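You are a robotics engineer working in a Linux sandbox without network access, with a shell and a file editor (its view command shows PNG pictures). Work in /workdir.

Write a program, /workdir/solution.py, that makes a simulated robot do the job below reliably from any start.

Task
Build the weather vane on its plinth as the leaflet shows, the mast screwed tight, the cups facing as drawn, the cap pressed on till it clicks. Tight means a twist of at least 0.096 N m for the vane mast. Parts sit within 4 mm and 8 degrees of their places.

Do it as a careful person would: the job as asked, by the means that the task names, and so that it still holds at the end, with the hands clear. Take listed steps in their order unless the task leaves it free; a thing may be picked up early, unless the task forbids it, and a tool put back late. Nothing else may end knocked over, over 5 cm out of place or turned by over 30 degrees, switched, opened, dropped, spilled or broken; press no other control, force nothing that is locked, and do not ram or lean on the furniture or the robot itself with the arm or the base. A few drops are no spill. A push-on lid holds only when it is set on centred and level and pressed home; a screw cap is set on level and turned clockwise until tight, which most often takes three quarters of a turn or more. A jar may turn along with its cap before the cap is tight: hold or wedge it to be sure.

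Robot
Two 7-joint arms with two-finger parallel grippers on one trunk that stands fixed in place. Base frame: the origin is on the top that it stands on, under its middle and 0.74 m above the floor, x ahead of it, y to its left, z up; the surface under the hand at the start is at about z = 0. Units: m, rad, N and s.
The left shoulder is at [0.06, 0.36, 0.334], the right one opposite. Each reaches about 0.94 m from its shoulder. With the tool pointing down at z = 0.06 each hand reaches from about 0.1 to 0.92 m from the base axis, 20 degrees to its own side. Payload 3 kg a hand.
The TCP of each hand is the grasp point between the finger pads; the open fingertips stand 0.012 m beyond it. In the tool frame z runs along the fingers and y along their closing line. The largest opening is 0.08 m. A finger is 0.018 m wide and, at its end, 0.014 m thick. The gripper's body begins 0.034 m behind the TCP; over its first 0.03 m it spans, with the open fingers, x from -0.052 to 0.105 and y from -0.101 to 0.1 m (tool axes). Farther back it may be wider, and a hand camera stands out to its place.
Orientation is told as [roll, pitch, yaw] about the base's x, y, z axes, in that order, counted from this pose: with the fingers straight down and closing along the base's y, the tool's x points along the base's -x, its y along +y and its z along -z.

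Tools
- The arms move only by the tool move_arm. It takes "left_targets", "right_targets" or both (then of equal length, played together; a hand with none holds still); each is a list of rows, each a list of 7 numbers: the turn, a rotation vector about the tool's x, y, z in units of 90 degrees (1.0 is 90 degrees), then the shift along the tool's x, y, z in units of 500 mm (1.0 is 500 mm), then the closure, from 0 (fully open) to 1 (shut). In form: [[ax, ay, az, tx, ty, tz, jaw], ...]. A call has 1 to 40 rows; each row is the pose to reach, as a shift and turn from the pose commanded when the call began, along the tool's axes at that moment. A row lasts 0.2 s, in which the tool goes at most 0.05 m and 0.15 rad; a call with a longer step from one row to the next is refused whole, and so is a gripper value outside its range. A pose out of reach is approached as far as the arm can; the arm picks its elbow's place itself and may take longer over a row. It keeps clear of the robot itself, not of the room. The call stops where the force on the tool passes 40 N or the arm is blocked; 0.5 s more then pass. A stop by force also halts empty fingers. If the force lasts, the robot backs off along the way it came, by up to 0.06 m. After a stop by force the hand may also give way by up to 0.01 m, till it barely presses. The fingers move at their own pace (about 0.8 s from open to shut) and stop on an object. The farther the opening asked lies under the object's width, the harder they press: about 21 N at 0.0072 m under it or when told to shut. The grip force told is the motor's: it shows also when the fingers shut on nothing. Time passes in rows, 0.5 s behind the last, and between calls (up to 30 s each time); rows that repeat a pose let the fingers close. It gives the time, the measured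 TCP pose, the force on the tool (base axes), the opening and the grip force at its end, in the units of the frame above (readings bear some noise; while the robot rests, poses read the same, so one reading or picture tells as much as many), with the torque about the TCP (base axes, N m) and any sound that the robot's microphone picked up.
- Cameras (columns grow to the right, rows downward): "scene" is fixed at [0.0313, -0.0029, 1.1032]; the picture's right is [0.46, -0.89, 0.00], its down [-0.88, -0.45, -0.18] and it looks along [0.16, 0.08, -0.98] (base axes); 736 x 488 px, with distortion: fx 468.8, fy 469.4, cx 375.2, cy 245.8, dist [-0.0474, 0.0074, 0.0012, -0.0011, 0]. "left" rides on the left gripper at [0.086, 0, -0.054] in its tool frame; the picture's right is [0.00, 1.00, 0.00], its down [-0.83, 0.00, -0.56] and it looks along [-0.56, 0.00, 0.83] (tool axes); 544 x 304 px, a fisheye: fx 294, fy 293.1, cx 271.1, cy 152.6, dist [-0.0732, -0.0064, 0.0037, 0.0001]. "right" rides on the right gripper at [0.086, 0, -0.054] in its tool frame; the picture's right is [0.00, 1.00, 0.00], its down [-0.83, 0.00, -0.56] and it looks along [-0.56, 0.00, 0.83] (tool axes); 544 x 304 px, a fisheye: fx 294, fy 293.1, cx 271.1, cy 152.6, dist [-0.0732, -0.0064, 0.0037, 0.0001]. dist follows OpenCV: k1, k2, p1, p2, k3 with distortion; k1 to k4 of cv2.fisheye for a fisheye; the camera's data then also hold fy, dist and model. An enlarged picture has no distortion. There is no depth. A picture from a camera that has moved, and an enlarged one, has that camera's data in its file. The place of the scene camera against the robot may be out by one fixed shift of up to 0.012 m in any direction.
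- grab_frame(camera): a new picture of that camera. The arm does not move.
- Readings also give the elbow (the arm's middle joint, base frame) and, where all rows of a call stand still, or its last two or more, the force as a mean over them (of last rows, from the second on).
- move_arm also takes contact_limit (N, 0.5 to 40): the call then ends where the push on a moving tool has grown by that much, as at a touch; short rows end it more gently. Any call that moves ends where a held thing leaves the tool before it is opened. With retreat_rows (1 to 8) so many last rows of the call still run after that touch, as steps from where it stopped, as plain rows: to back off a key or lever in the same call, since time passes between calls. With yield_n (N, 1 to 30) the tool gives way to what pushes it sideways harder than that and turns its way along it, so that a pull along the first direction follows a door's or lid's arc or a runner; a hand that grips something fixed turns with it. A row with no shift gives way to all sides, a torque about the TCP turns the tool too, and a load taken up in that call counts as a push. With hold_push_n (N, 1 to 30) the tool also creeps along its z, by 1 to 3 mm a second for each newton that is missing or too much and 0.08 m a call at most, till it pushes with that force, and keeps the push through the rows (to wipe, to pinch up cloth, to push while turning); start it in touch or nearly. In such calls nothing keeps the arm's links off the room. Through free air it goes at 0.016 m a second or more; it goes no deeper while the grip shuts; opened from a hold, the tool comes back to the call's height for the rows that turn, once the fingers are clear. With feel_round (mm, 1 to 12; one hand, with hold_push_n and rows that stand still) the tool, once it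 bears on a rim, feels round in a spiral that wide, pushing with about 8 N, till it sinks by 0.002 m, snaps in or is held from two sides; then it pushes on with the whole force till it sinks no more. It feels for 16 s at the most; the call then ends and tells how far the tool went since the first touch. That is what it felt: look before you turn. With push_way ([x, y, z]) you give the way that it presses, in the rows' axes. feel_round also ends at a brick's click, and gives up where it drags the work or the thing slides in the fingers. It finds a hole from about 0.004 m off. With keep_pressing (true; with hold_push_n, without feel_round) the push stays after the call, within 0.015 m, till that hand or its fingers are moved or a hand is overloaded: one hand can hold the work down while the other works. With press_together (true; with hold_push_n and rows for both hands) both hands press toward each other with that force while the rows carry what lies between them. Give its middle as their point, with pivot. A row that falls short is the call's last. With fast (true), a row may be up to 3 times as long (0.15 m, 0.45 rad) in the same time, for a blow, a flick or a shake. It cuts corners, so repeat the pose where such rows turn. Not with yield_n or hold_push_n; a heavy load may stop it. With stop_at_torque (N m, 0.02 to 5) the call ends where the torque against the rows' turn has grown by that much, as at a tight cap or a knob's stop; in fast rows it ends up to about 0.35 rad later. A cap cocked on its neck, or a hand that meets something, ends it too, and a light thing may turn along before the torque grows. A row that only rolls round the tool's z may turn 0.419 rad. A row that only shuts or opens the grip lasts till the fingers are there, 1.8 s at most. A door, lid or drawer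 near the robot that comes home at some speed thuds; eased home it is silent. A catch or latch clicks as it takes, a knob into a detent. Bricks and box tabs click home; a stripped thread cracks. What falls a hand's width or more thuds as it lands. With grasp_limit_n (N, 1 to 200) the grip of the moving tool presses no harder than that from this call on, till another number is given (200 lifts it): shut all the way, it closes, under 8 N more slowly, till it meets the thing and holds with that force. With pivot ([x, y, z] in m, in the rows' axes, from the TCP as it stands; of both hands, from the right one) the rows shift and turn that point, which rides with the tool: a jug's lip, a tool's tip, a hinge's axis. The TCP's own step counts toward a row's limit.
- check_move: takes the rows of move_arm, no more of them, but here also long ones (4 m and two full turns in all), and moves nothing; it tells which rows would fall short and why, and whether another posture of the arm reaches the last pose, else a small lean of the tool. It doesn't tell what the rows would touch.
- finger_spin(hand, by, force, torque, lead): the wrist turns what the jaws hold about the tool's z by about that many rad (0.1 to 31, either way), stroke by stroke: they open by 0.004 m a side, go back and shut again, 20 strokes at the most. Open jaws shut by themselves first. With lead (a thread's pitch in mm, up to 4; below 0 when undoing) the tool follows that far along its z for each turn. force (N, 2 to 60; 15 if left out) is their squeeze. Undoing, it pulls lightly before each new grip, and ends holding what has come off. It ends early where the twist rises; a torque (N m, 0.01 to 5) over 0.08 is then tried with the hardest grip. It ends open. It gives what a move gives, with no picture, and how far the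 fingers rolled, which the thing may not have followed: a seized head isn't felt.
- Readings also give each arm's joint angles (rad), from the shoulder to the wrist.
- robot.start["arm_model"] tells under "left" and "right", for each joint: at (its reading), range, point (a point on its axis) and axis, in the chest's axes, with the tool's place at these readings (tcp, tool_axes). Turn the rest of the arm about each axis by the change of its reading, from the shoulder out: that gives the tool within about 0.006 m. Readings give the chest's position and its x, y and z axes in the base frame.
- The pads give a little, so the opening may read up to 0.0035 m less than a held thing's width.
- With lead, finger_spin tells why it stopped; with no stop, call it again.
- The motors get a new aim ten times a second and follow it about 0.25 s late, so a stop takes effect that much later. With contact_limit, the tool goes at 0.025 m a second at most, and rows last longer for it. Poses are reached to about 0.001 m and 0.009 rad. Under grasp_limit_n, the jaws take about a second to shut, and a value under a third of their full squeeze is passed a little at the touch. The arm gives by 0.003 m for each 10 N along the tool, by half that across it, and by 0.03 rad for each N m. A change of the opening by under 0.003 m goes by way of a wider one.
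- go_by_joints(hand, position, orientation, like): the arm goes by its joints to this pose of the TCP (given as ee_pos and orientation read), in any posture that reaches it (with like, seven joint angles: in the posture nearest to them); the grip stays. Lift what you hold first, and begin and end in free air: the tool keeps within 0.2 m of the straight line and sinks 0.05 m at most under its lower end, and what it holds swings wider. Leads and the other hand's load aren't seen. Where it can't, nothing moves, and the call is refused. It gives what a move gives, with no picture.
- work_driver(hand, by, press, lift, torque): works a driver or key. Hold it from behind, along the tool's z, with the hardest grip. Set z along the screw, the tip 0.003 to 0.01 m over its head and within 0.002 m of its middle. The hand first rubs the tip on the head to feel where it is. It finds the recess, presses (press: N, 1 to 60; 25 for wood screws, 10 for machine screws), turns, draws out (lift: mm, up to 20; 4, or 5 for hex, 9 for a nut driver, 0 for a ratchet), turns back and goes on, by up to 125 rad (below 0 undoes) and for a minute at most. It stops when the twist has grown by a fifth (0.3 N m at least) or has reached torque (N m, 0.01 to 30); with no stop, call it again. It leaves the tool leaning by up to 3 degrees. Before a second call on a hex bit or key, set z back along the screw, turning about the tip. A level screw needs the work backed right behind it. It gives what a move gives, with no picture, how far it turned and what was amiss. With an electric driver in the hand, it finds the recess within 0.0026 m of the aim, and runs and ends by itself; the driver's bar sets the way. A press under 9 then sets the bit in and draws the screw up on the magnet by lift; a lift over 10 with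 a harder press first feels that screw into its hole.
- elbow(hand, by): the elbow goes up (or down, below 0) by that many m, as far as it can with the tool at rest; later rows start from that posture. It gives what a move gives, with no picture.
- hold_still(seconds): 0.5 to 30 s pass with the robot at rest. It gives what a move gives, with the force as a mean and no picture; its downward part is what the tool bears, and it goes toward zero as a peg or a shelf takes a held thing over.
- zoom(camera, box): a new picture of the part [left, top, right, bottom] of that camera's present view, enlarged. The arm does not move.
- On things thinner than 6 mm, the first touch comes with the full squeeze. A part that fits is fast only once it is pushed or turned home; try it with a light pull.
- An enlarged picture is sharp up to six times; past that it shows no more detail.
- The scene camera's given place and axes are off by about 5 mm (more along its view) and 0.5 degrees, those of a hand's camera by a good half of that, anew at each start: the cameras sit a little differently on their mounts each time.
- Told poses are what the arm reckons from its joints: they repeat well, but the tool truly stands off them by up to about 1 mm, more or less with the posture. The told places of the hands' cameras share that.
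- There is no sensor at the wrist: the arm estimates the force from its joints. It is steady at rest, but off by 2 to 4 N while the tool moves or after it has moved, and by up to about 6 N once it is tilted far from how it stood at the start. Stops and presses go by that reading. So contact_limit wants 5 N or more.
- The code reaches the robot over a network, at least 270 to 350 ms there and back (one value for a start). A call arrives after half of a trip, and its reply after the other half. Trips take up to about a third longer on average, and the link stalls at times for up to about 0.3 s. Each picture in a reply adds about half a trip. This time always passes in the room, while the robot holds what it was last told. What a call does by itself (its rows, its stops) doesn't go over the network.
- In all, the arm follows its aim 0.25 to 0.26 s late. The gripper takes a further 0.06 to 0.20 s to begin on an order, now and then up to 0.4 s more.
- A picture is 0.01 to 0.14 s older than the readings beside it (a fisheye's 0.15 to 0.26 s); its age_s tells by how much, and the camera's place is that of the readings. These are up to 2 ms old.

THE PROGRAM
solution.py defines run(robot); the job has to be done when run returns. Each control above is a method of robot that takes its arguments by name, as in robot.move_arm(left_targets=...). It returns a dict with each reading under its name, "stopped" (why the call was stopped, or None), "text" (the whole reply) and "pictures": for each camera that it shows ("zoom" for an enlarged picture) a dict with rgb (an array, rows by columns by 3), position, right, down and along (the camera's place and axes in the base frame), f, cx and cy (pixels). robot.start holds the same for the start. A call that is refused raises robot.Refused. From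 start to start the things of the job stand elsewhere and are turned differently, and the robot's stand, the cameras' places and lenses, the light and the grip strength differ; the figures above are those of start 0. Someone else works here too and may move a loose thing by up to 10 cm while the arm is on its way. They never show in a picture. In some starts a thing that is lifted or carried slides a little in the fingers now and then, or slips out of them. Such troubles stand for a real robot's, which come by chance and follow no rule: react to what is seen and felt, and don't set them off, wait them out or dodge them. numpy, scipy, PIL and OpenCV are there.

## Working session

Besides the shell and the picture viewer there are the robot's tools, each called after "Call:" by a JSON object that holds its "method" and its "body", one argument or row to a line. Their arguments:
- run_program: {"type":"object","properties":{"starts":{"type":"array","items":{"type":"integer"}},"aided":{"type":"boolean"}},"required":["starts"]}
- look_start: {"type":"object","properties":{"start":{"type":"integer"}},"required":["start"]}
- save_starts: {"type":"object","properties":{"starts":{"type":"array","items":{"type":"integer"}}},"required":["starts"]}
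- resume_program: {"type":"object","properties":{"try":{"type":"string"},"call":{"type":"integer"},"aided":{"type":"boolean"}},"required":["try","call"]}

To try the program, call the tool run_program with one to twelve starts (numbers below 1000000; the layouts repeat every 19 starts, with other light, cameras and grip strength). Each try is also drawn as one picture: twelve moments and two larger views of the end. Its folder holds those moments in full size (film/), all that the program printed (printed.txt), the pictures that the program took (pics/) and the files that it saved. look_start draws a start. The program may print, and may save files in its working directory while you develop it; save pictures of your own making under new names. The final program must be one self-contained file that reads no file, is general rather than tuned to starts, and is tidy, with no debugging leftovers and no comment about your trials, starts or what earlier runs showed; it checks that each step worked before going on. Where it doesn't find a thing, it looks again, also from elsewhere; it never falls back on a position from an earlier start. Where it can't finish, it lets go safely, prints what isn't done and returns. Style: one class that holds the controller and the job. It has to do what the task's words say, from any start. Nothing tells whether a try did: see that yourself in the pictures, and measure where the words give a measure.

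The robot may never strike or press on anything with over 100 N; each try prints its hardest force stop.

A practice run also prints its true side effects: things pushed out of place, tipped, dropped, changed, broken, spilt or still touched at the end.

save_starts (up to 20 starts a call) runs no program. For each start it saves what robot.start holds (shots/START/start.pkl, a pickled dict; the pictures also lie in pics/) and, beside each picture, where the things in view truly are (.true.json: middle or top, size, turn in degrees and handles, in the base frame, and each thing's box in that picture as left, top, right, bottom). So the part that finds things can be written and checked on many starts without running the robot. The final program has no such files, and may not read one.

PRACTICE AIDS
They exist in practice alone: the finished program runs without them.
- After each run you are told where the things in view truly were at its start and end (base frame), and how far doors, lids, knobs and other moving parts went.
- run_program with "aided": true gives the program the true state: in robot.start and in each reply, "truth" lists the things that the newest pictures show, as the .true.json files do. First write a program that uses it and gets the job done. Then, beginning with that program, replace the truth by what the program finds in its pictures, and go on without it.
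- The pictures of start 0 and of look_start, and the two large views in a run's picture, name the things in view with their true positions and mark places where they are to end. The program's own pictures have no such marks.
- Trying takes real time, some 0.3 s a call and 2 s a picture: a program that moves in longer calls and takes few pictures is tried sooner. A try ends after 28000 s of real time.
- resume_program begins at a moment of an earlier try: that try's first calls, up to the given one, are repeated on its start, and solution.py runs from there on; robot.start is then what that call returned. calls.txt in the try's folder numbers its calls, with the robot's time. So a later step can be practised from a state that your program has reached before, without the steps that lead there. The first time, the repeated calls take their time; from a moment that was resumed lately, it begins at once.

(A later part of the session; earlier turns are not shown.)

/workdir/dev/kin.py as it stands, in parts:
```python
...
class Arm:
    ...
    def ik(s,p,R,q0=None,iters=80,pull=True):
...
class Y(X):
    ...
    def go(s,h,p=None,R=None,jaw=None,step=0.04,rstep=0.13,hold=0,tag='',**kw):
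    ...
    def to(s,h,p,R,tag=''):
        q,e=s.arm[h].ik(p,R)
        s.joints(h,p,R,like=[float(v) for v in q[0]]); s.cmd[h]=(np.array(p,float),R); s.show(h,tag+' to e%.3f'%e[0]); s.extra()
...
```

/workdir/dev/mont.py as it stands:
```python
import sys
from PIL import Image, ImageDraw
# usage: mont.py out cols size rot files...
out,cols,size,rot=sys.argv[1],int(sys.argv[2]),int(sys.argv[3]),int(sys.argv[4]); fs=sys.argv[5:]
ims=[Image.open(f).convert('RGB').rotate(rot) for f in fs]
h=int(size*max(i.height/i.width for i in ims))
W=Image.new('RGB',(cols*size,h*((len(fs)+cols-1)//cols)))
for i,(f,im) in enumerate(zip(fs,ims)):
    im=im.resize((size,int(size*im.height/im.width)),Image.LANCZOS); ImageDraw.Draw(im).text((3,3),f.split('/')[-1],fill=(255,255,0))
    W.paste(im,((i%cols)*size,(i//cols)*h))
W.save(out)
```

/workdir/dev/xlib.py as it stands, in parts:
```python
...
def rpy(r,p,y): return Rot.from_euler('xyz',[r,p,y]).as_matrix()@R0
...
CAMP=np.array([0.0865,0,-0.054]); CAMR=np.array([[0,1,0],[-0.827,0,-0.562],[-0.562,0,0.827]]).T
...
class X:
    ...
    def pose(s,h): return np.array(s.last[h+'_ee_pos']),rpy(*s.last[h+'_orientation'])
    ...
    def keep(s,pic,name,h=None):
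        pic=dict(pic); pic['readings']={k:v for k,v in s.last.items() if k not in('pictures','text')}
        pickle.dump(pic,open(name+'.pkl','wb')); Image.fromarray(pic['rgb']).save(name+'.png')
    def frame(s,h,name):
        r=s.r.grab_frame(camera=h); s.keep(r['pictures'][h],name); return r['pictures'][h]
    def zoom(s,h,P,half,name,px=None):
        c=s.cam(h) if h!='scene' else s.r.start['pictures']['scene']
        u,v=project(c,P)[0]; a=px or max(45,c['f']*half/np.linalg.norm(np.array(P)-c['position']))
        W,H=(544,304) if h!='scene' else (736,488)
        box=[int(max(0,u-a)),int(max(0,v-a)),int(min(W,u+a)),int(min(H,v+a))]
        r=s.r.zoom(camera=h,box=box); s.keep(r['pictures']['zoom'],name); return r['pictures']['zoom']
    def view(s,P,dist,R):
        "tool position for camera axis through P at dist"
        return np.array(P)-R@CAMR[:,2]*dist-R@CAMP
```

```bash
cd /workdir; cat > dev/e5.py <<'EOF'
def run(robot):
    x=Y(robot); t0=time.time()
    yc=[t for t in robot.start['truth'] if t['name']=='vane mast'][0]['centre'][1]+0.14
    P=np.array([0.305,yc-0.005,0.044])
    def station(h):
        sg=1 if h=='left' else -1; R=rpy(0,0.3,0)
        x.to(h,np.array([0.24,sg*0.24,0.44])-R@CAMP,R)
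    def box(h,b,name):
        r=robot.zoom(camera=h,box=b); x.keep(r['pictures']['zoom'],name)
    for h in('left','right'): station(h)
    for h in('left','right'):
        x.frame(h,h+'_ov')
        for i,u in enumerate((40,162,284)): box(h,[u,10,u+220,230],f'{h}_ov{i}')
        p,R=x.pose(h)
        for i,sg in enumerate((-1,1)): x.zoom(h,p+R@[0,sg*0.045,0],0.02,f'{h}_f80_{i}')
        x.go(h,jaw=0.75); x.zoom(h,p,0.03,f'{h}_f20'); x.go(h,jaw=0)
    x.zoom('right',[0.56,yc-0.15,0.05],0.06,'leaf')
    for h,views in (('right',[(0,0.5,0),(0,0,-0.6),(0,0,1.2),(0,0.1,2.4),(0,0.1,3.6),(0,0,0.5)]),('left',[(0,0.5,0),(0,0,0.6),(0,0,-1.2),(0,0.2,-2.0),(0,0.1,2.3),(0,0,-0.5)])):
        o='left' if h=='right' else 'right'; sg=1 if o=='left' else -1
        x.to(o,[0.40,sg*0.42,0.33],rpy(0,0,0))
        for i,v in enumerate(views):
            R=rpy(*v); p=x.view(P,0.26,R); q,e=x.arm[h].ik(p,R)
            if e[0]>1e-3: print('skip',v); continue
            x.to(h,p,R); x.zoom(h,P,0.08,f'{h}_pl{i}')
    print('real',time.time()-t0)
EOF
cat dev/xlib.py dev/model.py dev/kin.py dev/e5.py > solution.py
```

```text
(no output)
```

Call:
{"method": "run_program", "body": {
  "starts": [0,1,4,5,12,15],
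  "aided": true
}}

```text
start 0: the program ran to its end; ended at 80 s after 47 calls; force stops 0; side effects: none; picture: runs/007_start0/film.png
truly, at the start (base frame, m): north tile middle [0.245, 0.365, 0.044], turned 0.0 degrees; east tile middle [0.245, 0.265, 0.044], turned 0.0 degrees; south tile middle [0.245, 0.415, 0.044], turned 0.0 degrees; west tile middle [0.245, 0.315, 0.044], turned 0.0 degrees; bearing bead middle [0.47, 0.17, 0.026], turned -90.0 degrees; arrow shaft middle [0.455, 0.355, 0.029], turned -90.0 degrees; arrow head middle [0.36, 0.273, 0.041], turned -90.0 degrees; tail fin middle [0.36, 0.415, 0.044], turned -90.0 degrees; spacer tube middle [0.47, 0.105, 0.04], turned -90.0 degrees; rotor cross middle [0.405, -0.195, 0.03], turned -45.0 degrees; wind cup middle [0.198, 0.03, 0.047], turned 19.0 degrees; wind cup middle [0.196, 0.189, 0.047], turned -122.0 degrees; wind cup middle [0.204, -0.217, 0.047], turned 107.0 degrees; wind cup middle [0.245, -0.275, 0.048], turned -90.0 degrees; vane mast middle [0.47, -0.04, 0.115], turned -90.0 degrees; spindle cap middle [0.47, 0.035, 0.028], turned -90.0 degrees
truly, at the end (base frame, m): north tile middle [0.245, 0.365, 0.044], turned 0.0 degrees; east tile middle [0.245, 0.265, 0.044], turned 0.0 degrees; south tile middle [0.245, 0.415, 0.044], turned 0.0 degrees; west tile middle [0.245, 0.315, 0.044], turned 0.0 degrees; bearing bead middle [0.47, 0.17, 0.026], turned -90.0 degrees; arrow shaft middle [0.455, 0.355, 0.029], turned -90.0 degrees; arrow head middle [0.36, 0.273, 0.041], turned -90.0 degrees; tail fin middle [0.36, 0.415, 0.044], turned -90.0 degrees; spacer tube middle [0.47, 0.105, 0.04], turned -90.0 degrees; rotor cross middle [0.405,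 -0.195, 0.03], turned -45.0 degrees; wind cup middle [0.198, 0.03, 0.047], turned 19.0 degrees; wind cup middle [0.196, 0.189, 0.047], turned -122.0 degrees; wind cup middle [0.204, -0.217, 0.047], turned 107.0 degrees; wind cup middle [0.245, -0.275, 0.048], turned -90.0 degrees; vane mast middle [0.47, -0.04, 0.115], turned -90.0 degrees; spindle cap middle [0.47, 0.035, 0.028], turned -90.0 degrees
 to e0.000 t 1.9 l [0.3067, 0.2399, 0.3626] [0.004, 0.295, -0.002] F [1.7, 0.8, 1.2] M [-0.12, 0.08, 0.01] op 0.08 0.0 
 to e0.000 t 4.4 r [0.3066, -0.2401, 0.363] [0.003, 0.297, -0.002] F [-3.3, -1.1, -0.8] M [0.08, -0.2, 0.1] op 0.08 0.1 
 t 10.8 l [0.3067, 0.24, 0.3626] [0.002, 0.298, -0.002] F [2.3, 1.2, 1.3] M [-0.14, 0.12, -0.01] op 0.0205 0.0 
 t 13.3 l [0.3066, 0.24, 0.3629] [0.002, 0.298, -0.002] F [2.1, 0.5, 0.6] M [-0.09, 0.12, 0.0] op 0.08 0.0 
 t 20.1 r [0.3066, -0.2401, 0.3629] [0.002, 0.298, -0.002] F [-3.3, -0.9, -0.6] M [0.05, -0.25, 0.07] op 0.0205 0.1 
 t 22.7 r [0.3066, -0.24, 0.3628] [0.002, 0.298, -0.002] F [-3.2, -0.9, -0.4] M [0.03, -0.23, 0.05] op 0.0798 0.0 
 to e0.000 t 25.6 l [0.4004, 0.4202, 0.33] [-0.005, -0.002, 0.0] F [1.1, 0.3, 0.1] M [-0.02, 0.02, -0.03] op 0.08 0.2 
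 to e0.000 t 28.4 r [0.3297, 0.0951, 0.2142] [0.0, 0.499, -0.002] F [-3.5, -2.5, 0.9] M [0.16, -0.28, 0.05] op 0.0798 0.0 
 to e0.000 t 31.8 r [0.2557, 0.1287, 0.2051] [0.0, 0.0, -0.604] F [-2.0, -0.6, 0.4] M [0.05, -0.24, -0.2] op 0.0798 0.1 
 to e0.000 t 36.4 r [0.2833, 0.0395, 0.2051] [0.0, 0.0, 1.199] F [-1.0, 0.6, -2.6] M [-0.02, 0.0, -0.22] op 0.0798 0.1 
 to e0.000 t 39.9 r [0.337, 0.0654, 0.2103] [-0.002, 0.096, 2.4] F [-1.3, 0.2, -0.3] M [-0.02, -0.07, -0.02] op 0.0798 0.0 
 to e0.000 t 43.6 r [0.344, 0.1138, 0.2102] [-0.002, 0.098, -2.683] F [-1.2, -1.4, 0.2] M [0.06, -0.07, 0.07] op 0.0798 0.2 
 to e0.000 t 49.7 r [0.2524, 0.0666, 0.2048] [0.0, -0.004, 0.501] F [-1.5, -0.2, 0.2] M [0.18, -0.17, 0.11] op 0.0798 0.0 
 to e0.000 t 53.8 r [0.4001, -0.4201, 0.3303] [0.0, 0.002, 0.0] F [-0.8, 0.9, -1.2] M [-0.14, -0.12, -0.16] op 0.0798 0.1 
 to e0.000 t 56.2 l [0.3299, 0.0949, 0.2138] [0.002, 0.501, 0.0] F [1.7, 0.4, -0.2] M [0.01, -0.02, 0.09] op 0.08 0.0 
 to e0.000 t 59.8 l [0.2554, 0.0615, 0.205] [0.003, -0.004, 0.597] F [3.5, 0.6, 0.4] M [0.11, 0.3, -0.01] op 0.08 0.0 
 to e0.000 t 64.5 l [0.2829, 0.1504, 0.2049] [0.002, -0.004, -1.202] F [1.6, -1.0, -1.5] M [0.23, 0.07, 0.01] op 0.08 0.0 
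 to e0.000 t 67.2 l [0.3162, 0.119, 0.2132] [-0.002, 0.203, -2.005] F [1.1, 1.4, 0.5] M [-0.08, 0.13, 0.04] op 0.08 0.1 
 to e0.000 t 72.2 l [0.3335, 0.0622, 0.2102] [0.003, 0.1, 2.297] F [2.3, 0.0, 1.5] M [0.06, 0.17, 0.1] op 0.08 0.1 
 to e0.000 t 78.9 l [0.2528, 0.1234, 0.2051] [0.006, 0.002, -0.503] F [1.2, -3.1, -0.7] M [0.55, 0.0, 0.0] op 0.08 0.1 
real 110.40867066383362

start 1: the program ran to its end; ended at 75 s after 47 calls; force stops 0; side effects: none; picture: runs/007_start1/film.png
truly, at the start (base frame, m): north tile middle [0.245, 0.165, 0.044], turned 0.0 degrees; east tile middle [0.245, 0.065, 0.044], turned 0.0 degrees; south tile middle [0.245, 0.215, 0.044], turned 0.0 degrees; west tile middle [0.245, 0.115, 0.044], turned 0.0 degrees; bearing bead middle [0.47, -0.03, 0.026], turned -90.0 degrees; arrow shaft middle [0.455, 0.155, 0.029], turned -90.0 degrees; arrow head middle [0.36, 0.073, 0.041], turned -90.0 degrees; tail fin middle [0.36, 0.215, 0.044], turned -90.0 degrees; spacer tube middle [0.47, -0.095, 0.04], turned -90.0 degrees; rotor cross middle [0.405, -0.395, 0.03], turned -45.0 degrees; wind cup middle [0.307, -0.207, 0.047], turned -7.0 degrees; wind cup middle [0.207, -0.313, 0.047], turned 176.0 degrees; wind cup middle [0.396, -0.246, 0.047], turned 154.0 degrees; wind cup middle [0.195, -0.479, 0.047], turned -62.0 degrees; vane mast middle [0.47, -0.24, 0.115], turned -90.0 degrees; spindle cap middle [0.47, -0.165, 0.028], turned -90.0 degrees
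truly, at the end (base frame, m): north tile middle [0.245, 0.165, 0.044], turned 0.0 degrees; east tile middle [0.245, 0.065, 0.044], turned 0.0 degrees; south tile middle [0.245, 0.215, 0.044], turned 0.0 degrees; west tile middle [0.245, 0.115, 0.044], turned 0.0 degrees; bearing bead middle [0.47, -0.03, 0.026], turned -90.0 degrees; arrow shaft middle [0.455, 0.155, 0.029], turned -90.0 degrees; arrow head middle [0.36, 0.073, 0.041], turned -90.0 degrees; tail fin middle [0.36, 0.215, 0.044], turned -90.0 degrees; spacer tube middle [0.47, -0.095, 0.04], turned -90.0 degrees; rotor cross middle [0.405, -0.395, 0.03], turned -45.0 degrees; wind cup middle [0.307, -0.207, 0.047], turned -7.0 degrees; wind cup middle [0.207, -0.313, 0.047], turned 176.0 degrees; wind cup middle [0.396, -0.246, 0.047], turned 154.0 degrees; wind cup middle [0.195, -0.479, 0.047], turned -62.0 degrees; vane mast middle [0.47, -0.24, 0.115], turned -90.0 degrees; spindle cap middle [0.47, -0.165, 0.028], turned -90.0 degrees
 to e0.000 t 2.5 l [0.3063, 0.2401, 0.3632] [0.003, 0.297, 0.002] F [0.0, -0.4, -0.4] M [0.15, 0.17, 0.02] op 0.0801 0.2 
 to e0.000 t 4.4 r [0.3064, -0.2404, 0.363] [-0.002, 0.299, -0.002] F [1.0, 0.9, -1.7] M [-0.12, 0.37, 0.08] op 0.0801 0.0 
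 t 10.4 l [0.3067, 0.2399, 0.3631] [0.0, 0.304, 0.0] F [-0.3, -0.7, 0.1] M [0.18, 0.09, 0.05] op 0.0203 0.1 
 t 12.8 l [0.3067, 0.2399, 0.363] [0.0, 0.304, 0.0] F [-0.1, -0.8, 0.1] M [0.18, 0.08, 0.02] op 0.0798 0.0 
 t 18.5 r [0.3069, -0.2404, 0.3629] [-0.002, 0.302, -0.002] F [0.4, 1.1, -2.5] M [-0.11, 0.2, 0.13] op 0.02 0.1 
 t 20.7 r [0.3069, -0.2404, 0.3628] [-0.002, 0.302, -0.002] F [0.4, 1.4, -2.5] M [-0.14, 0.21, 0.12] op 0.0801 0.1 
 to e0.000 t 23.3 l [0.4, 0.42, 0.3299] [-0.005, 0.002, 0.002] F [-0.3, -0.3, 0.3] M [0.02, -0.04, 0.15] op 0.0798 0.1 
 to e0.000 t 25.4 r [0.3299, -0.1051, 0.2132] [-0.004, 0.505, 0.0] F [-0.7, 0.2, -2.2] M [0.05, 0.1, 0.12] op 0.0801 0.0 
 to e0.000 t 28.8 r [0.2561, -0.0712, 0.2049] [0.003, -0.002, -0.599] F [1.6, -0.8, -1.9] M [0.15, 0.25, 0.12] op 0.0801 0.1 
 to e0.000 t 33.5 r [0.2834, -0.1611, 0.2049] [-0.002, -0.002, 1.199] F [1.0, 2.6, -1.4] M [-0.23, 0.4, 0.05] op 0.0801 0.0 
 to e0.000 t 36.9 r [0.3374, -0.1342, 0.2102] [-0.002, 0.101, 2.4] F [-0.3, 0.4, -1.5] M [-0.25, -0.08, 0.13] op 0.0801 0.0 
 to e0.000 t 40.4 r [0.3439, -0.0856, 0.21] [-0.004, 0.096, -2.684] F [-0.1, -1.0, -1.9] M [0.04, 0.05, 0.15] op 0.0801 0.0 
 to e0.000 t 46.4 r [0.2529, -0.1337, 0.205] [-0.002, -0.001, 0.501] F [1.3, 0.2, -0.9] M [0.08, 0.31, 0.12] op 0.0801 0.1 
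 to e0.000 t 49.8 r [0.4001, -0.4205, 0.3309] [0.002, 0.0, 0.004] F [1.5, 0.3, -2.8] M [-0.05, 0.43, -0.11] op 0.0801 0.0 
 to e0.000 t 52.5 l [0.3295, -0.1055, 0.2139] [-0.002, 0.501, 0.0] F [-0.7, -1.0, 0.3] M [0.08, -0.15, -0.06] op 0.0798 0.1 
 to e0.000 t 55.8 l [0.2559, -0.1387, 0.2048] [0.003, 0.003, 0.602] F [1.2, 0.3, -0.2] M [0.15, 0.15, 0.01] op 0.0798 0.0 
 to e0.000 t 60.1 l [0.2831, -0.0496, 0.2052] [0.0, 0.0, -1.199] F [1.3, -2.2, 0.1] M [0.43, 0.15, 0.18] op 0.0798 0.0 
 to e0.000 t 62.9 l [0.3157, -0.0814, 0.2137] [-0.004, 0.203, -2.002] F [0.9, -0.6, 0.2] M [0.22, 0.04, 0.28] op 0.0798 0.1 
 to e0.000 t 67.5 l [0.3343, -0.1371, 0.2102] [0.002, 0.098, 2.302] F [-1.2, 0.0, 0.2] M [-0.04, -0.17, -0.11] op 0.0798 0.1 
 to e0.000 t 74.1 l [0.2528, -0.0766, 0.2051] [-0.002, 0.002, -0.497] F [0.7, -0.7, 0.3] M [0.01, -0.13, 0.14] op 0.0798 0.1 
real 112.02824997901917

start 4: the program ran to its end; ended at 76 s after 47 calls; force stops 0; side effects: none; picture: runs/007_start4/film.png
truly, at the start (base frame, m): north tile middle [0.245, 0.265, 0.044], turned 0.0 degrees; east tile middle [0.245, 0.165, 0.044], turned 0.0 degrees; south tile middle [0.245, 0.315, 0.044], turned 0.0 degrees; west tile middle [0.245, 0.215, 0.044], turned 0.0 degrees; bearing bead middle [0.47, 0.07, 0.026], turned -90.0 degrees; arrow shaft middle [0.455, 0.255, 0.029], turned -90.0 degrees; arrow head middle [0.36, 0.173, 0.041], turned -90.0 degrees; tail fin middle [0.36, 0.314, 0.044], turned -90.0 degrees; spacer tube middle [0.47, 0.005, 0.04], turned -90.0 degrees; rotor cross middle [0.405, -0.295, 0.03], turned -45.0 degrees; wind cup middle [0.256, -0.263, 0.047], turned 61.0 degrees; wind cup middle [0.416, -0.069, 0.047], turned 64.0 degrees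; wind cup middle [0.385, -0.148, 0.047], turned -138.0 degrees; wind cup middle [0.263, -0.335, 0.033], turned -7.0 degrees; vane mast middle [0.47, -0.14, 0.115], turned -90.0 degrees; spindle cap middle [0.47, -0.065, 0.028], turned -90.0 degrees
truly, at the end (base frame, m): north tile middle [0.245, 0.265, 0.044], turned 0.0 degrees; east tile middle [0.245, 0.165, 0.044], turned 0.0 degrees; south tile middle [0.245, 0.315, 0.044], turned 0.0 degrees; west tile middle [0.245, 0.215, 0.044], turned 0.0 degrees; bearing bead middle [0.47, 0.07, 0.026], turned -90.0 degrees; arrow shaft middle [0.455, 0.255, 0.029], turned -90.0 degrees; arrow head middle [0.36, 0.173, 0.041], turned -90.0 degrees; tail fin middle [0.36, 0.314, 0.044], turned -90.0 degrees; spacer tube middle [0.47, 0.005, 0.04], turned -90.0 degrees; rotor cross middle [0.405, -0.295, 0.03], turned -45.0 degrees; wind cup middle [0.256, -0.263, 0.047], turned 61.0 degrees; wind cup middle [0.416, -0.069, 0.047], turned 64.0 degrees; wind cup middle [0.385, -0.148, 0.047], turned -138.0 degrees; wind cup middle [0.263, -0.335, 0.033], turned -7.0 degrees; vane mast middle [0.47, -0.14, 0.115], turned -90.0 degrees; spindle cap middle [0.47, -0.065, 0.028], turned -90.0 degrees
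 to e0.000 t 1.6 l [0.3067, 0.2401, 0.3627] [0.002, 0.295, -0.002] F [0.9, 0.4, -0.3] M [0.05, 0.08, -0.09] op 0.08 0.0 
 to e0.000 t 4.0 r [0.3063, -0.2398, 0.3625] [-0.002, 0.3, 0.002] F [2.0, -1.7, -0.6] M [0.33, 0.26, -0.08] op 0.08 0.0 
 t 10.0 l [0.3066, 0.2399, 0.3629] [0.002, 0.3, -0.002] F [1.3, 1.0, -0.3] M [-0.07, 0.13, -0.09] op 0.02 0.1 
 t 12.3 l [0.3066, 0.2399, 0.3628] [0.002, 0.3, -0.002] F [1.1, 1.2, 0.0] M [-0.1, 0.08, -0.08] op 0.08 0.1 
 t 18.4 r [0.3067, -0.2397, 0.3625] [-0.002, 0.302, 0.003] F [1.0, -1.1, -0.6] M [0.27, 0.23, -0.12] op 0.0204 0.0 
 t 20.8 r [0.3067, -0.2396, 0.3624] [-0.002, 0.302, 0.003] F [1.0, -1.2, -0.6] M [0.29, 0.22, -0.14] op 0.08 0.1 
 to e0.000 t 23.4 l [0.4001, 0.4201, 0.33] [-0.004, 0.003, 0.0] F [-0.3, 1.1, -0.3] M [-0.02, -0.1, -0.06] op 0.08 0.1 
 to e0.000 t 25.8 r [0.3299, -0.0046, 0.2136] [0.003, 0.501, 0.003] F [0.6, 0.2, -0.1] M [0.15, 0.08, -0.12] op 0.08 0.1 
 to e0.000 t 29.2 r [0.2554, 0.0291, 0.2055] [0.0, -0.002, -0.601] F [0.5, -0.9, 1.6] M [0.28, 0.04, -0.09] op 0.08 0.1 
 to e0.000 t 33.7 r [0.2838, -0.0605, 0.2049] [-0.002, -0.003, 1.199] F [-0.2, -0.4, -0.1] M [0.28, -0.04, 0.01] op 0.08 0.0 
 to e0.000 t 37.0 r [0.3371, -0.0338, 0.2097] [0.002, 0.101, 2.4] F [-1.2, -0.4, 0.9] M [0.26, -0.26, 0.03] op 0.08 0.1 
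 to e0.000 t 40.6 r [0.3435, 0.0143, 0.2099] [-0.004, 0.098, -2.679] F [1.2, -0.7, 0.7] M [0.23, -0.02, -0.02] op 0.08 0.0 
 to e0.000 t 46.6 r [0.2524, -0.0337, 0.2053] [0.004, 0.002, 0.501] F [-1.0, -0.5, -0.1] M [0.15, -0.17, -0.11] op 0.08 0.0 
 to e0.000 t 50.3 r [0.3997, -0.4202, 0.3304] [0.0, 0.0, -0.002] F [-1.4, -0.3, -1.1] M [0.2, -0.15, -0.1] op 0.08 0.0 
 to e0.000 t 53.1 l [0.3296, -0.0055, 0.2135] [0.002, 0.499, -0.002] F [1.1, 2.2, 1.4] M [-0.13, 0.0, 0.0] op 0.08 0.1 
 to e0.000 t 56.5 l [0.2554, -0.0386, 0.2051] [0.002, 0.0, 0.6] F [0.1, 1.6, -0.4] M [-0.05, 0.07, -0.06] op 0.08 0.1 
 to e0.000 t 60.9 l [0.283, 0.0507, 0.2051] [0.002, 0.003, -1.199] F [0.5, 1.8, -1.1] M [-0.09, -0.04, -0.1] op 0.08 0.1 
 to e0.000 t 63.6 l [0.3154, 0.0186, 0.2129] [-0.005, 0.204, -2.004] F [0.9, 0.1, 0.3] M [0.08, 0.16, 0.06] op 0.08 0.1 
 to e0.000 t 68.4 l [0.3336, -0.0372, 0.2101] [-0.004, 0.099, 2.302] F [-0.2, 2.5, -0.1] M [-0.35, 0.07, -0.03] op 0.08 0.0 
 to e0.000 t 74.9 l [0.2526, 0.0241, 0.2054] [0.0, -0.003, -0.499] F [0.8, 0.5, -0.9] M [-0.01, 0.04, 0.07] op 0.08 0.0 
real 111.71613192558289

start 5: the program ran to its end; ended at 78 s after 47 calls; force stops 0; side effects: none; picture: runs/007_start5/film.png
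truly, at the start (base frame, m): north tile middle [0.245, 0.265, 0.044], turned 0.0 degrees; east tile middle [0.245, 0.165, 0.044], turned 0.0 degrees; south tile middle [0.245, 0.315, 0.044], turned 0.0 degrees; west tile middle [0.245, 0.215, 0.044], turned 0.0 degrees; bearing bead middle [0.47, 0.07, 0.026], turned -90.0 degrees; arrow shaft middle [0.455, 0.255, 0.029], turned -90.0 degrees; arrow head middle [0.36, 0.173, 0.041], turned -90.0 degrees; tail fin middle [0.36, 0.315, 0.044], turned -90.0 degrees; spacer tube middle [0.47, 0.005, 0.04], turned -90.0 degrees; rotor cross middle [0.405, -0.295, 0.03], turned -45.0 degrees; wind cup middle [0.189, -0.252, 0.047], turned 93.0 degrees; wind cup middle [0.21, -0.15, 0.047], turned -113.0 degrees; wind cup middle [0.318, -0.133, 0.047], turned 156.0 degrees; wind cup middle [0.304, -0.374, 0.035], turned -73.0 degrees; vane mast middle [0.47, -0.14, 0.115], turned -90.0 degrees; spindle cap middle [0.47, -0.065, 0.028], turned -90.0 degrees
truly, at the end (base frame, m): north tile middle [0.245, 0.265, 0.044], turned 0.0 degrees; east tile middle [0.245, 0.165, 0.044], turned 0.0 degrees; south tile middle [0.245, 0.315, 0.044], turned 0.0 degrees; west tile middle [0.245, 0.215, 0.044], turned 0.0 degrees; bearing bead middle [0.47, 0.07, 0.026], turned -90.0 degrees; arrow shaft middle [0.455, 0.255, 0.029], turned -90.0 degrees; arrow head middle [0.36, 0.173, 0.041], turned -90.0 degrees; tail fin middle [0.36, 0.315, 0.044], turned -90.0 degrees; spacer tube middle [0.47, 0.005, 0.04], turned -90.0 degrees; rotor cross middle [0.405, -0.295, 0.03], turned -45.0 degrees; wind cup middle [0.189, -0.252, 0.047], turned 93.0 degrees; wind cup middle [0.21, -0.15, 0.047], turned -113.0 degrees; wind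 cup middle [0.318, -0.133, 0.047], turned 156.0 degrees; wind cup middle [0.304, -0.374, 0.035], turned -73.0 degrees; vane mast middle [0.47, -0.14, 0.115], turned -90.0 degrees; spindle cap middle [0.47, -0.065, 0.028], turned -90.0 degrees
 to e0.000 t 1.8 l [0.3067, 0.2402, 0.3628] [0.002, 0.297, 0.001] F [1.7, -0.6, 1.1] M [0.12, 0.18, -0.11] op 0.08 0.1 
 to e0.000 t 3.8 r [0.3063, -0.2403, 0.3628] [0.002, 0.295, 0.002] F [2.5, -0.9, 0.3] M [0.28, 0.62, -0.1] op 0.08 0.1 
 t 9.9 l [0.307, 0.24, 0.3628] [0.002, 0.3, 0.002] F [-0.2, -0.7, 1.0] M [0.1, 0.0, -0.02] op 0.02 0.0 
 t 12.6 l [0.307, 0.24, 0.3628] [0.002, 0.3, 0.002] F [-0.3, -0.8, 1.1] M [0.04, 0.02, 0.03] op 0.08 0.1 
 t 19.1 r [0.3064, -0.2398, 0.3627] [0.0, 0.298, 0.002] F [1.4, -0.8, 0.4] M [0.19, 0.46, -0.02] op 0.0196 0.0 
 t 21.6 r [0.3065, -0.2398, 0.3627] [0.0, 0.298, 0.002] F [1.4, -1.0, -0.1] M [0.19, 0.46, -0.03] op 0.08 0.1 
 to e0.000 t 24.4 l [0.4, 0.4203, 0.3301] [-0.005, 0.002, 0.002] F [-0.9, -1.4, 0.3] M [0.08, -0.08, -0.05] op 0.08 0.0 
 to e0.000 t 26.9 r [0.3296, -0.0048, 0.2133] [-0.002, 0.501, 0.0] F [1.3, -0.4, -0.2] M [0.2, 0.22, 0.1] op 0.08 0.0 
 to e0.000 t 30.3 r [0.2563, 0.0288, 0.2047] [-0.001, -0.002, -0.597] F [1.4, -1.6, 0.1] M [0.33, 0.23, 0.09] op 0.08 0.1 
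 to e0.000 t 34.9 r [0.2836, -0.0608, 0.2048] [0.002, -0.003, 1.2] F [-0.8, 0.6, 0.0] M [0.1, 0.13, -0.06] op 0.08 0.1 
 to e0.000 t 38.5 r [0.3367, -0.0344, 0.2098] [0.0, 0.099, 2.404] F [-1.1, 0.8, 0.1] M [0.01, -0.14, -0.09] op 0.08 0.0 
 to e0.000 t 42.1 r [0.3433, 0.0143, 0.2102] [0.004, 0.1, -2.686] F [0.5, -1.2, 0.8] M [0.17, 0.01, -0.05] op 0.08 0.1 
 to e0.000 t 48.4 r [0.2527, -0.0335, 0.205] [0.002, -0.003, 0.499] F [0.0, 0.3, 0.0] M [0.0, 0.19, 0.0] op 0.08 0.0 
 to e0.000 t 52.3 r [0.3996, -0.4203, 0.3302] [0.0, -0.004, 0.004] F [0.3, 0.8, -0.1] M [0.01, 0.39, -0.01] op 0.08 0.2 
 to e0.000 t 55.0 l [0.3299, -0.0048, 0.214] [-0.002, 0.501, 0.0] F [-0.3, -0.2, 1.8] M [-0.03, -0.15, -0.09] op 0.08 0.0 
 to e0.000 t 58.5 l [0.2554, -0.0389, 0.2055] [0.0, -0.005, 0.599] F [-0.1, -0.2, 0.4] M [0.15, -0.07, 0.15] op 0.08 0.0 
 to e0.000 t 63.0 l [0.2835, 0.0512, 0.2052] [0.0, -0.002, -1.202] F [-0.2, -1.5, 0.1] M [0.17, -0.1, -0.03] op 0.08 0.0 
 to e0.000 t 65.7 l [0.3157, 0.0189, 0.2132] [0.0, 0.197, -2.004] F [-2.0, 1.0, 0.2] M [0.03, -0.18, -0.17] op 0.08 0.1 
 to e0.000 t 70.5 l [0.3337, -0.0375, 0.2104] [-0.002, 0.098, 2.302] F [-0.2, 0.2, 0.0] M [-0.03, -0.14, 0.02] op 0.08 0.0 
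 to e0.000 t 77.1 l [0.2522, 0.0233, 0.2054] [-0.003, 0.0, -0.502] F [0.9, -0.5, 1.0] M [0.11, 0.12, -0.04] op 0.08 0.1 
real 113.91543889045715

start 12: the program ran to its end; ended at 74 s after 47 calls; force stops 0; side effects: none; picture: runs/007_start12/film.png
truly, at the start (base frame, m): north tile middle [0.245, 0.265, 0.044], turned 0.0 degrees; east tile middle [0.245, 0.165, 0.044], turned 0.0 degrees; south tile middle [0.245, 0.315, 0.044], turned 0.0 degrees; west tile middle [0.245, 0.215, 0.044], turned 0.0 degrees; bearing bead middle [0.47, 0.07, 0.026], turned -90.0 degrees; arrow shaft middle [0.455, 0.255, 0.029], turned -90.0 degrees; arrow head middle [0.36, 0.173, 0.041], turned -90.0 degrees; tail fin middle [0.36, 0.315, 0.044], turned -90.0 degrees; spacer tube middle [0.47, 0.005, 0.04], turned -90.0 degrees; rotor cross middle [0.405, -0.295, 0.03], turned -45.0 degrees; wind cup middle [0.216, -0.339, 0.047], turned -137.0 degrees; wind cup middle [0.426, -0.059, 0.047], turned 81.0 degrees; wind cup middle [0.282, -0.121, 0.047], turned -59.0 degrees; wind cup middle [0.409, -0.153, 0.047], turned 4.0 degrees; vane mast middle [0.47, -0.14, 0.115], turned -90.0 degrees; spindle cap middle [0.47, -0.065, 0.028], turned -90.0 degrees
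truly, at the end (base frame, m): north tile middle [0.245, 0.265, 0.044], turned 0.0 degrees; east tile middle [0.245, 0.165, 0.044], turned 0.0 degrees; south tile middle [0.245, 0.315, 0.044], turned 0.0 degrees; west tile middle [0.245, 0.215, 0.044], turned 0.0 degrees; bearing bead middle [0.47, 0.07, 0.026], turned -90.0 degrees; arrow shaft middle [0.455, 0.255, 0.029], turned -90.0 degrees; arrow head middle [0.36, 0.173, 0.041], turned -90.0 degrees; tail fin middle [0.36, 0.315, 0.044], turned -90.0 degrees; spacer tube middle [0.47, 0.005, 0.04], turned -90.0 degrees; rotor cross middle [0.405, -0.295, 0.03], turned -45.0 degrees; wind cup middle [0.216, -0.339, 0.047], turned -137.0 degrees; wind cup middle [0.426, -0.059, 0.047], turned 81.0 degrees; wind cup middle [0.282, -0.121, 0.047], turned -59.0 degrees; wind cup middle [0.409, -0.153, 0.047], turned 4.0 degrees; vane mast middle [0.47, -0.14, 0.115], turned -90.0 degrees; spindle cap middle [0.47, -0.065, 0.028], turned -90.0 degrees
 to e0.000 t 2.1 l [0.3065, 0.24, 0.3631] [0.002, 0.293, 0.001] F [1.5, -1.8, -0.5] M [0.2, 0.0, -0.13] op 0.0799 0.1 
 to e0.000 t 4.4 r [0.3062, -0.2401, 0.3627] [0.002, 0.298, 0.002] F [-0.9, -0.1, -0.5] M [0.22, 0.0, -0.04] op 0.0799 0.0 
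 t 9.9 l [0.3067, 0.24, 0.363] [0.0, 0.298, -0.005] F [0.1, -1.3, 0.1] M [0.11, -0.12, -0.12] op 0.0202 0.1 
 t 12.3 l [0.3066, 0.24, 0.3629] [0.0, 0.298, -0.003] F [0.1, -1.3, 0.5] M [0.12, -0.12, -0.12] op 0.0799 0.0 
 t 18.0 r [0.3066, -0.24, 0.3626] [0.0, 0.302, 0.002] F [-1.1, 0.4, -0.8] M [0.12, -0.06, -0.04] op 0.0194 0.0 
 t 20.2 r [0.3066, -0.24, 0.3625] [0.0, 0.302, 0.002] F [-1.2, 0.2, -0.5] M [0.14, -0.08, -0.05] op 0.0799 0.1 
 to e0.000 t 22.8 l [0.4001, 0.4201, 0.33] [-0.002, 0.004, 0.002] F [0.5, 0.8, -0.2] M [-0.18, -0.12, 0.01] op 0.0799 0.0 
 to e0.000 t 25.1 r [0.3297, -0.0051, 0.2134] [-0.005, 0.499, 0.0] F [-1.0, 0.3, -0.4] M [0.13, 0.01, 0.06] op 0.0799 0.0 
 to e0.000 t 28.5 r [0.2561, 0.0291, 0.2049] [0.0, -0.002, -0.597] F [-0.3, -0.7, 0.5] M [0.19, -0.08, -0.01] op 0.0799 0.0 
 to e0.000 t 33.0 r [0.2829, -0.0608, 0.2052] [0.0, -0.002, 1.201] F [-1.1, 0.0, 0.0] M [0.1, -0.04, -0.09] op 0.0799 0.0 
 to e0.000 t 36.3 r [0.3365, -0.0341, 0.2101] [-0.003, 0.102, 2.402] F [-0.7, 0.8, -0.2] M [-0.19, -0.17, -0.15] op 0.0799 0.1 
 to e0.000 t 39.7 r [0.3439, 0.0141, 0.2102] [-0.003, 0.101, -2.683] F [-1.2, -0.3, -0.6] M [0.13, -0.25, -0.09] op 0.0799 0.1 
 to e0.000 t 45.7 r [0.2526, -0.0333, 0.205] [0.0, -0.002, 0.501] F [0.1, 0.3, -0.5] M [-0.06, 0.03, -0.03] op 0.0799 0.0 
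 to e0.000 t 49.4 r [0.4003, -0.4205, 0.3296] [0.002, 0.002, 0.0] F [-0.4, 0.2, -1.0] M [-0.06, -0.04, 0.03] op 0.0799 0.1 
 to e0.000 t 52.1 l [0.3296, -0.0054, 0.2139] [0.004, 0.501, 0.002] F [0.6, -1.6, 0.8] M [0.14, -0.1, -0.04] op 0.0799 0.0 
 to e0.000 t 55.4 l [0.2558, -0.0385, 0.2047] [0.0, -0.002, 0.602] F [2.4, -0.7, 0.8] M [0.0, 0.14, -0.02] op 0.0799 0.1 
 to e0.000 t 59.9 l [0.2835, 0.0505, 0.2049] [-0.002, 0.0, -1.201] F [0.6, -1.1, 0.3] M [-0.07, -0.14, 0.06] op 0.0799 0.0 
 to e0.000 t 62.5 l [0.3166, 0.0188, 0.2137] [-0.005, 0.201, -2.002] F [0.6, -1.5, -1.2] M [0.18, 0.03, 0.2] op 0.0799 0.1 
 to e0.000 t 67.1 l [0.3342, -0.0377, 0.2099] [-0.003, 0.096, 2.3] F [-1.8, 0.0, -1.9] M [-0.17, -0.32, 0.05] op 0.0799 0.0 
 to e0.000 t 73.6 l [0.2529, 0.0232, 0.2052] [0.0, 0.0, -0.496] F [1.5, -2.1, -0.8] M [0.28, -0.04, -0.05] op 0.0799 0.0 
real 110.73410034179688

start 15: the program ran to its end; ended at 72 s after 47 calls; force stops 0; side effects: none; picture: runs/007_start15/film.png
truly, at the start (base frame, m): north tile middle [0.245, 0.265, 0.044], turned 0.0 degrees; east tile middle [0.245, 0.165, 0.044], turned 0.0 degrees; south tile middle [0.245, 0.315, 0.044], turned 0.0 degrees; west tile middle [0.245, 0.215, 0.044], turned 0.0 degrees; bearing bead middle [0.47, 0.07, 0.026], turned -90.0 degrees; arrow shaft middle [0.455, 0.255, 0.029], turned -90.0 degrees; arrow head middle [0.36, 0.173, 0.041], turned -90.0 degrees; tail fin middle [0.36, 0.315, 0.044], turned -90.0 degrees; spacer tube middle [0.47, 0.005, 0.04], turned -90.0 degrees; rotor cross middle [0.405, -0.295, 0.03], turned -45.0 degrees; wind cup middle [0.317, -0.155, 0.047], turned -179.0 degrees; wind cup middle [0.383, -0.126, 0.047], turned 55.0 degrees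; wind cup middle [0.204, -0.244, 0.047], turned -25.0 degrees; wind cup middle [0.196, -0.311, 0.047], turned 167.0 degrees; vane mast middle [0.47, -0.14, 0.115], turned -90.0 degrees; spindle cap middle [0.47, -0.065, 0.028], turned -90.0 degrees
truly, at the end (base frame, m): north tile middle [0.245, 0.265, 0.044], turned 0.0 degrees; east tile middle [0.245, 0.165, 0.044], turned 0.0 degrees; south tile middle [0.245, 0.315, 0.044], turned 0.0 degrees; west tile middle [0.245, 0.215, 0.044], turned 0.0 degrees; bearing bead middle [0.47, 0.07, 0.026], turned -90.0 degrees; arrow shaft middle [0.455, 0.255, 0.029], turned -90.0 degrees; arrow head middle [0.36, 0.173, 0.041], turned -90.0 degrees; tail fin middle [0.36, 0.315, 0.044], turned -90.0 degrees; spacer tube middle [0.47, 0.005, 0.04], turned -90.0 degrees; rotor cross middle [0.405, -0.295, 0.03], turned -45.0 degrees; wind cup middle [0.317, -0.155, 0.047], turned -179.0 degrees; wind cup middle [0.383, -0.126, 0.047], turned 55.0 degrees; wind cup middle [0.204, -0.244, 0.047], turned -25.0 degrees; wind cup middle [0.196, -0.311, 0.047], turned 167.0 degrees; vane mast middle [0.47, -0.14, 0.115], turned -90.0 degrees; spindle cap middle [0.47, -0.065, 0.028], turned -90.0 degrees
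 to e0.000 t 2.1 l [0.3063, 0.2402, 0.3624] [0.002, 0.298, -0.002] F [0.6, -2.1, 0.1] M [0.22, 0.08, 0.31] op 0.08 0.1 
 to e0.000 t 4.4 r [0.3068, -0.2398, 0.3628] [0.005, 0.293, 0.0] F [0.7, -1.9, -1.2] M [0.14, 0.24, 0.01] op 0.08 0.0 
 t 9.8 l [0.3071, 0.2402, 0.3625] [0.003, 0.3, -0.002] F [0.3, -0.7, -0.7] M [0.03, -0.02, 0.29] op 0.0204 0.1 
 t 12.0 l [0.3071, 0.2402, 0.3624] [0.003, 0.3, -0.002] F [0.2, -1.3, 0.0] M [0.16, -0.05, 0.24] op 0.0796 0.0 
 t 17.5 r [0.307, -0.2397, 0.3627] [-0.002, 0.302, -0.002] F [-0.6, -1.1, -0.3] M [0.07, 0.09, 0.06] op 0.0204 0.0 
 t 19.6 r [0.307, -0.2397, 0.3626] [-0.002, 0.302, -0.002] F [-0.8, -0.9, -0.1] M [0.0, 0.09, 0.11] op 0.0798 0.0 
 to e0.000 t 22.1 l [0.3995, 0.4196, 0.3299] [-0.007, 0.004, 0.0] F [0.1, -1.5, 2.6] M [0.33, -0.07, 0.23] op 0.0796 0.0 
 to e0.000 t 24.4 r [0.3293, -0.0047, 0.2137] [-0.003, 0.497, -0.002] F [-1.0, -2.3, 1.1] M [0.17, 0.01, -0.13] op 0.0798 0.1 
 to e0.000 t 27.7 r [0.2556, 0.0286, 0.2046] [0.0, -0.004, -0.602] F [-1.0, -2.1, -0.3] M [0.17, -0.04, 0.04] op 0.0798 0.0 
 to e0.000 t 32.0 r [0.2835, -0.0611, 0.2048] [-0.002, 0.0, 1.205] F [-3.1, -0.4, 0.2] M [-0.02, -0.21, 0.07] op 0.0798 0.0 
 to e0.000 t 35.2 r [0.337, -0.0344, 0.2095] [0.002, 0.099, 2.405] F [-2.8, -1.4, -1.2] M [0.13, -0.12, 0.15] op 0.0798 0.2 
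 to e0.000 t 38.6 r [0.3436, 0.0144, 0.2101] [-0.002, 0.098, -2.682] F [0.6, -3.6, -0.1] M [0.29, 0.14, 0.14] op 0.0798 0.1 
 to e0.000 t 44.5 r [0.2525, -0.0331, 0.2052] [0.002, -0.001, 0.502] F [-0.5, -0.3, -1.5] M [-0.03, -0.02, 0.08] op 0.0798 0.1 
 to e0.000 t 48.0 r [0.3997, -0.4206, 0.3301] [0.005, -0.002, 0.002] F [-1.1, -0.7, -0.3] M [0.06, -0.06, 0.09] op 0.0798 0.1 
 to e0.000 t 50.6 l [0.3294, -0.0057, 0.214] [-0.002, 0.497, -0.005] F [0.5, -1.6, 0.3] M [-0.04, 0.17, 0.31] op 0.0796 0.1 
 to e0.000 t 53.8 l [0.256, -0.0391, 0.2053] [0.002, 0.004, 0.602] F [0.0, -0.2, 0.9] M [0.05, 0.04, 0.21] op 0.0796 0.1 
 to e0.000 t 58.2 l [0.2834, 0.0504, 0.2052] [0.0, -0.002, -1.201] F [0.4, -0.1, 1.1] M [0.21, 0.19, 0.05] op 0.0796 0.0 
 to e0.000 t 60.7 l [0.3158, 0.0193, 0.2137] [0.004, 0.201, -2.002] F [-1.1, 0.9, -0.3] M [0.13, -0.03, 0.28] op 0.0796 0.0 
 to e0.000 t 65.4 l [0.3335, -0.0375, 0.2097] [0.0, 0.1, 2.295] F [0.0, -0.5, 1.3] M [0.22, 0.07, 0.08] op 0.0796 0.0 
 to e0.000 t 71.8 l [0.253, 0.0239, 0.2056] [-0.001, -0.004, -0.501] F [0.5, -1.3, 1.4] M [0.23, 0.01, 0.12] op 0.0796 0.1 
real 109.5939393043518
```

```bash
cd /workdir; ls runs; for d in runs/00[789]* runs/01*; do tail -1 $d/printed.txt; done; grep -h -E "skip|>" runs/00[789]*/printed.txt runs/01*/printed.txt
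```

```text
002_start3
003_start14
004_start14
005_start14
006_start14
007_start0
007_start1
007_start12
007_start15
007_start4
007_start5
real 110.40867066383362
real 112.02824997901917
real 110.73410034179688
real 109.5939393043518
real 111.71613192558289
real 113.91543889045715tail: cannot open 'runs/01*/printed.txt' for reading: No such file or directory
grep: runs/01*/printed.txt: No such file or directory
```

```bash
cd /workdir/runs; python3 ../dev/mont.py /tmp/a.png 6 300 180 007_start{0,1,4,5,12,15}/leaf.png 007_start4/left_ov{2,1,0}.png 007_start4/right_ov{2,1,0}.png 007_start1/left_ov{2,1,0}.png 007_start1/right_ov{2,1,0}.png; python3 ../dev/mont.py /tmp/b.png 3 544 0 007_start4/left_f80_{0,1}.png 007_start4/left_f20.png
```

```text
(no output)
```

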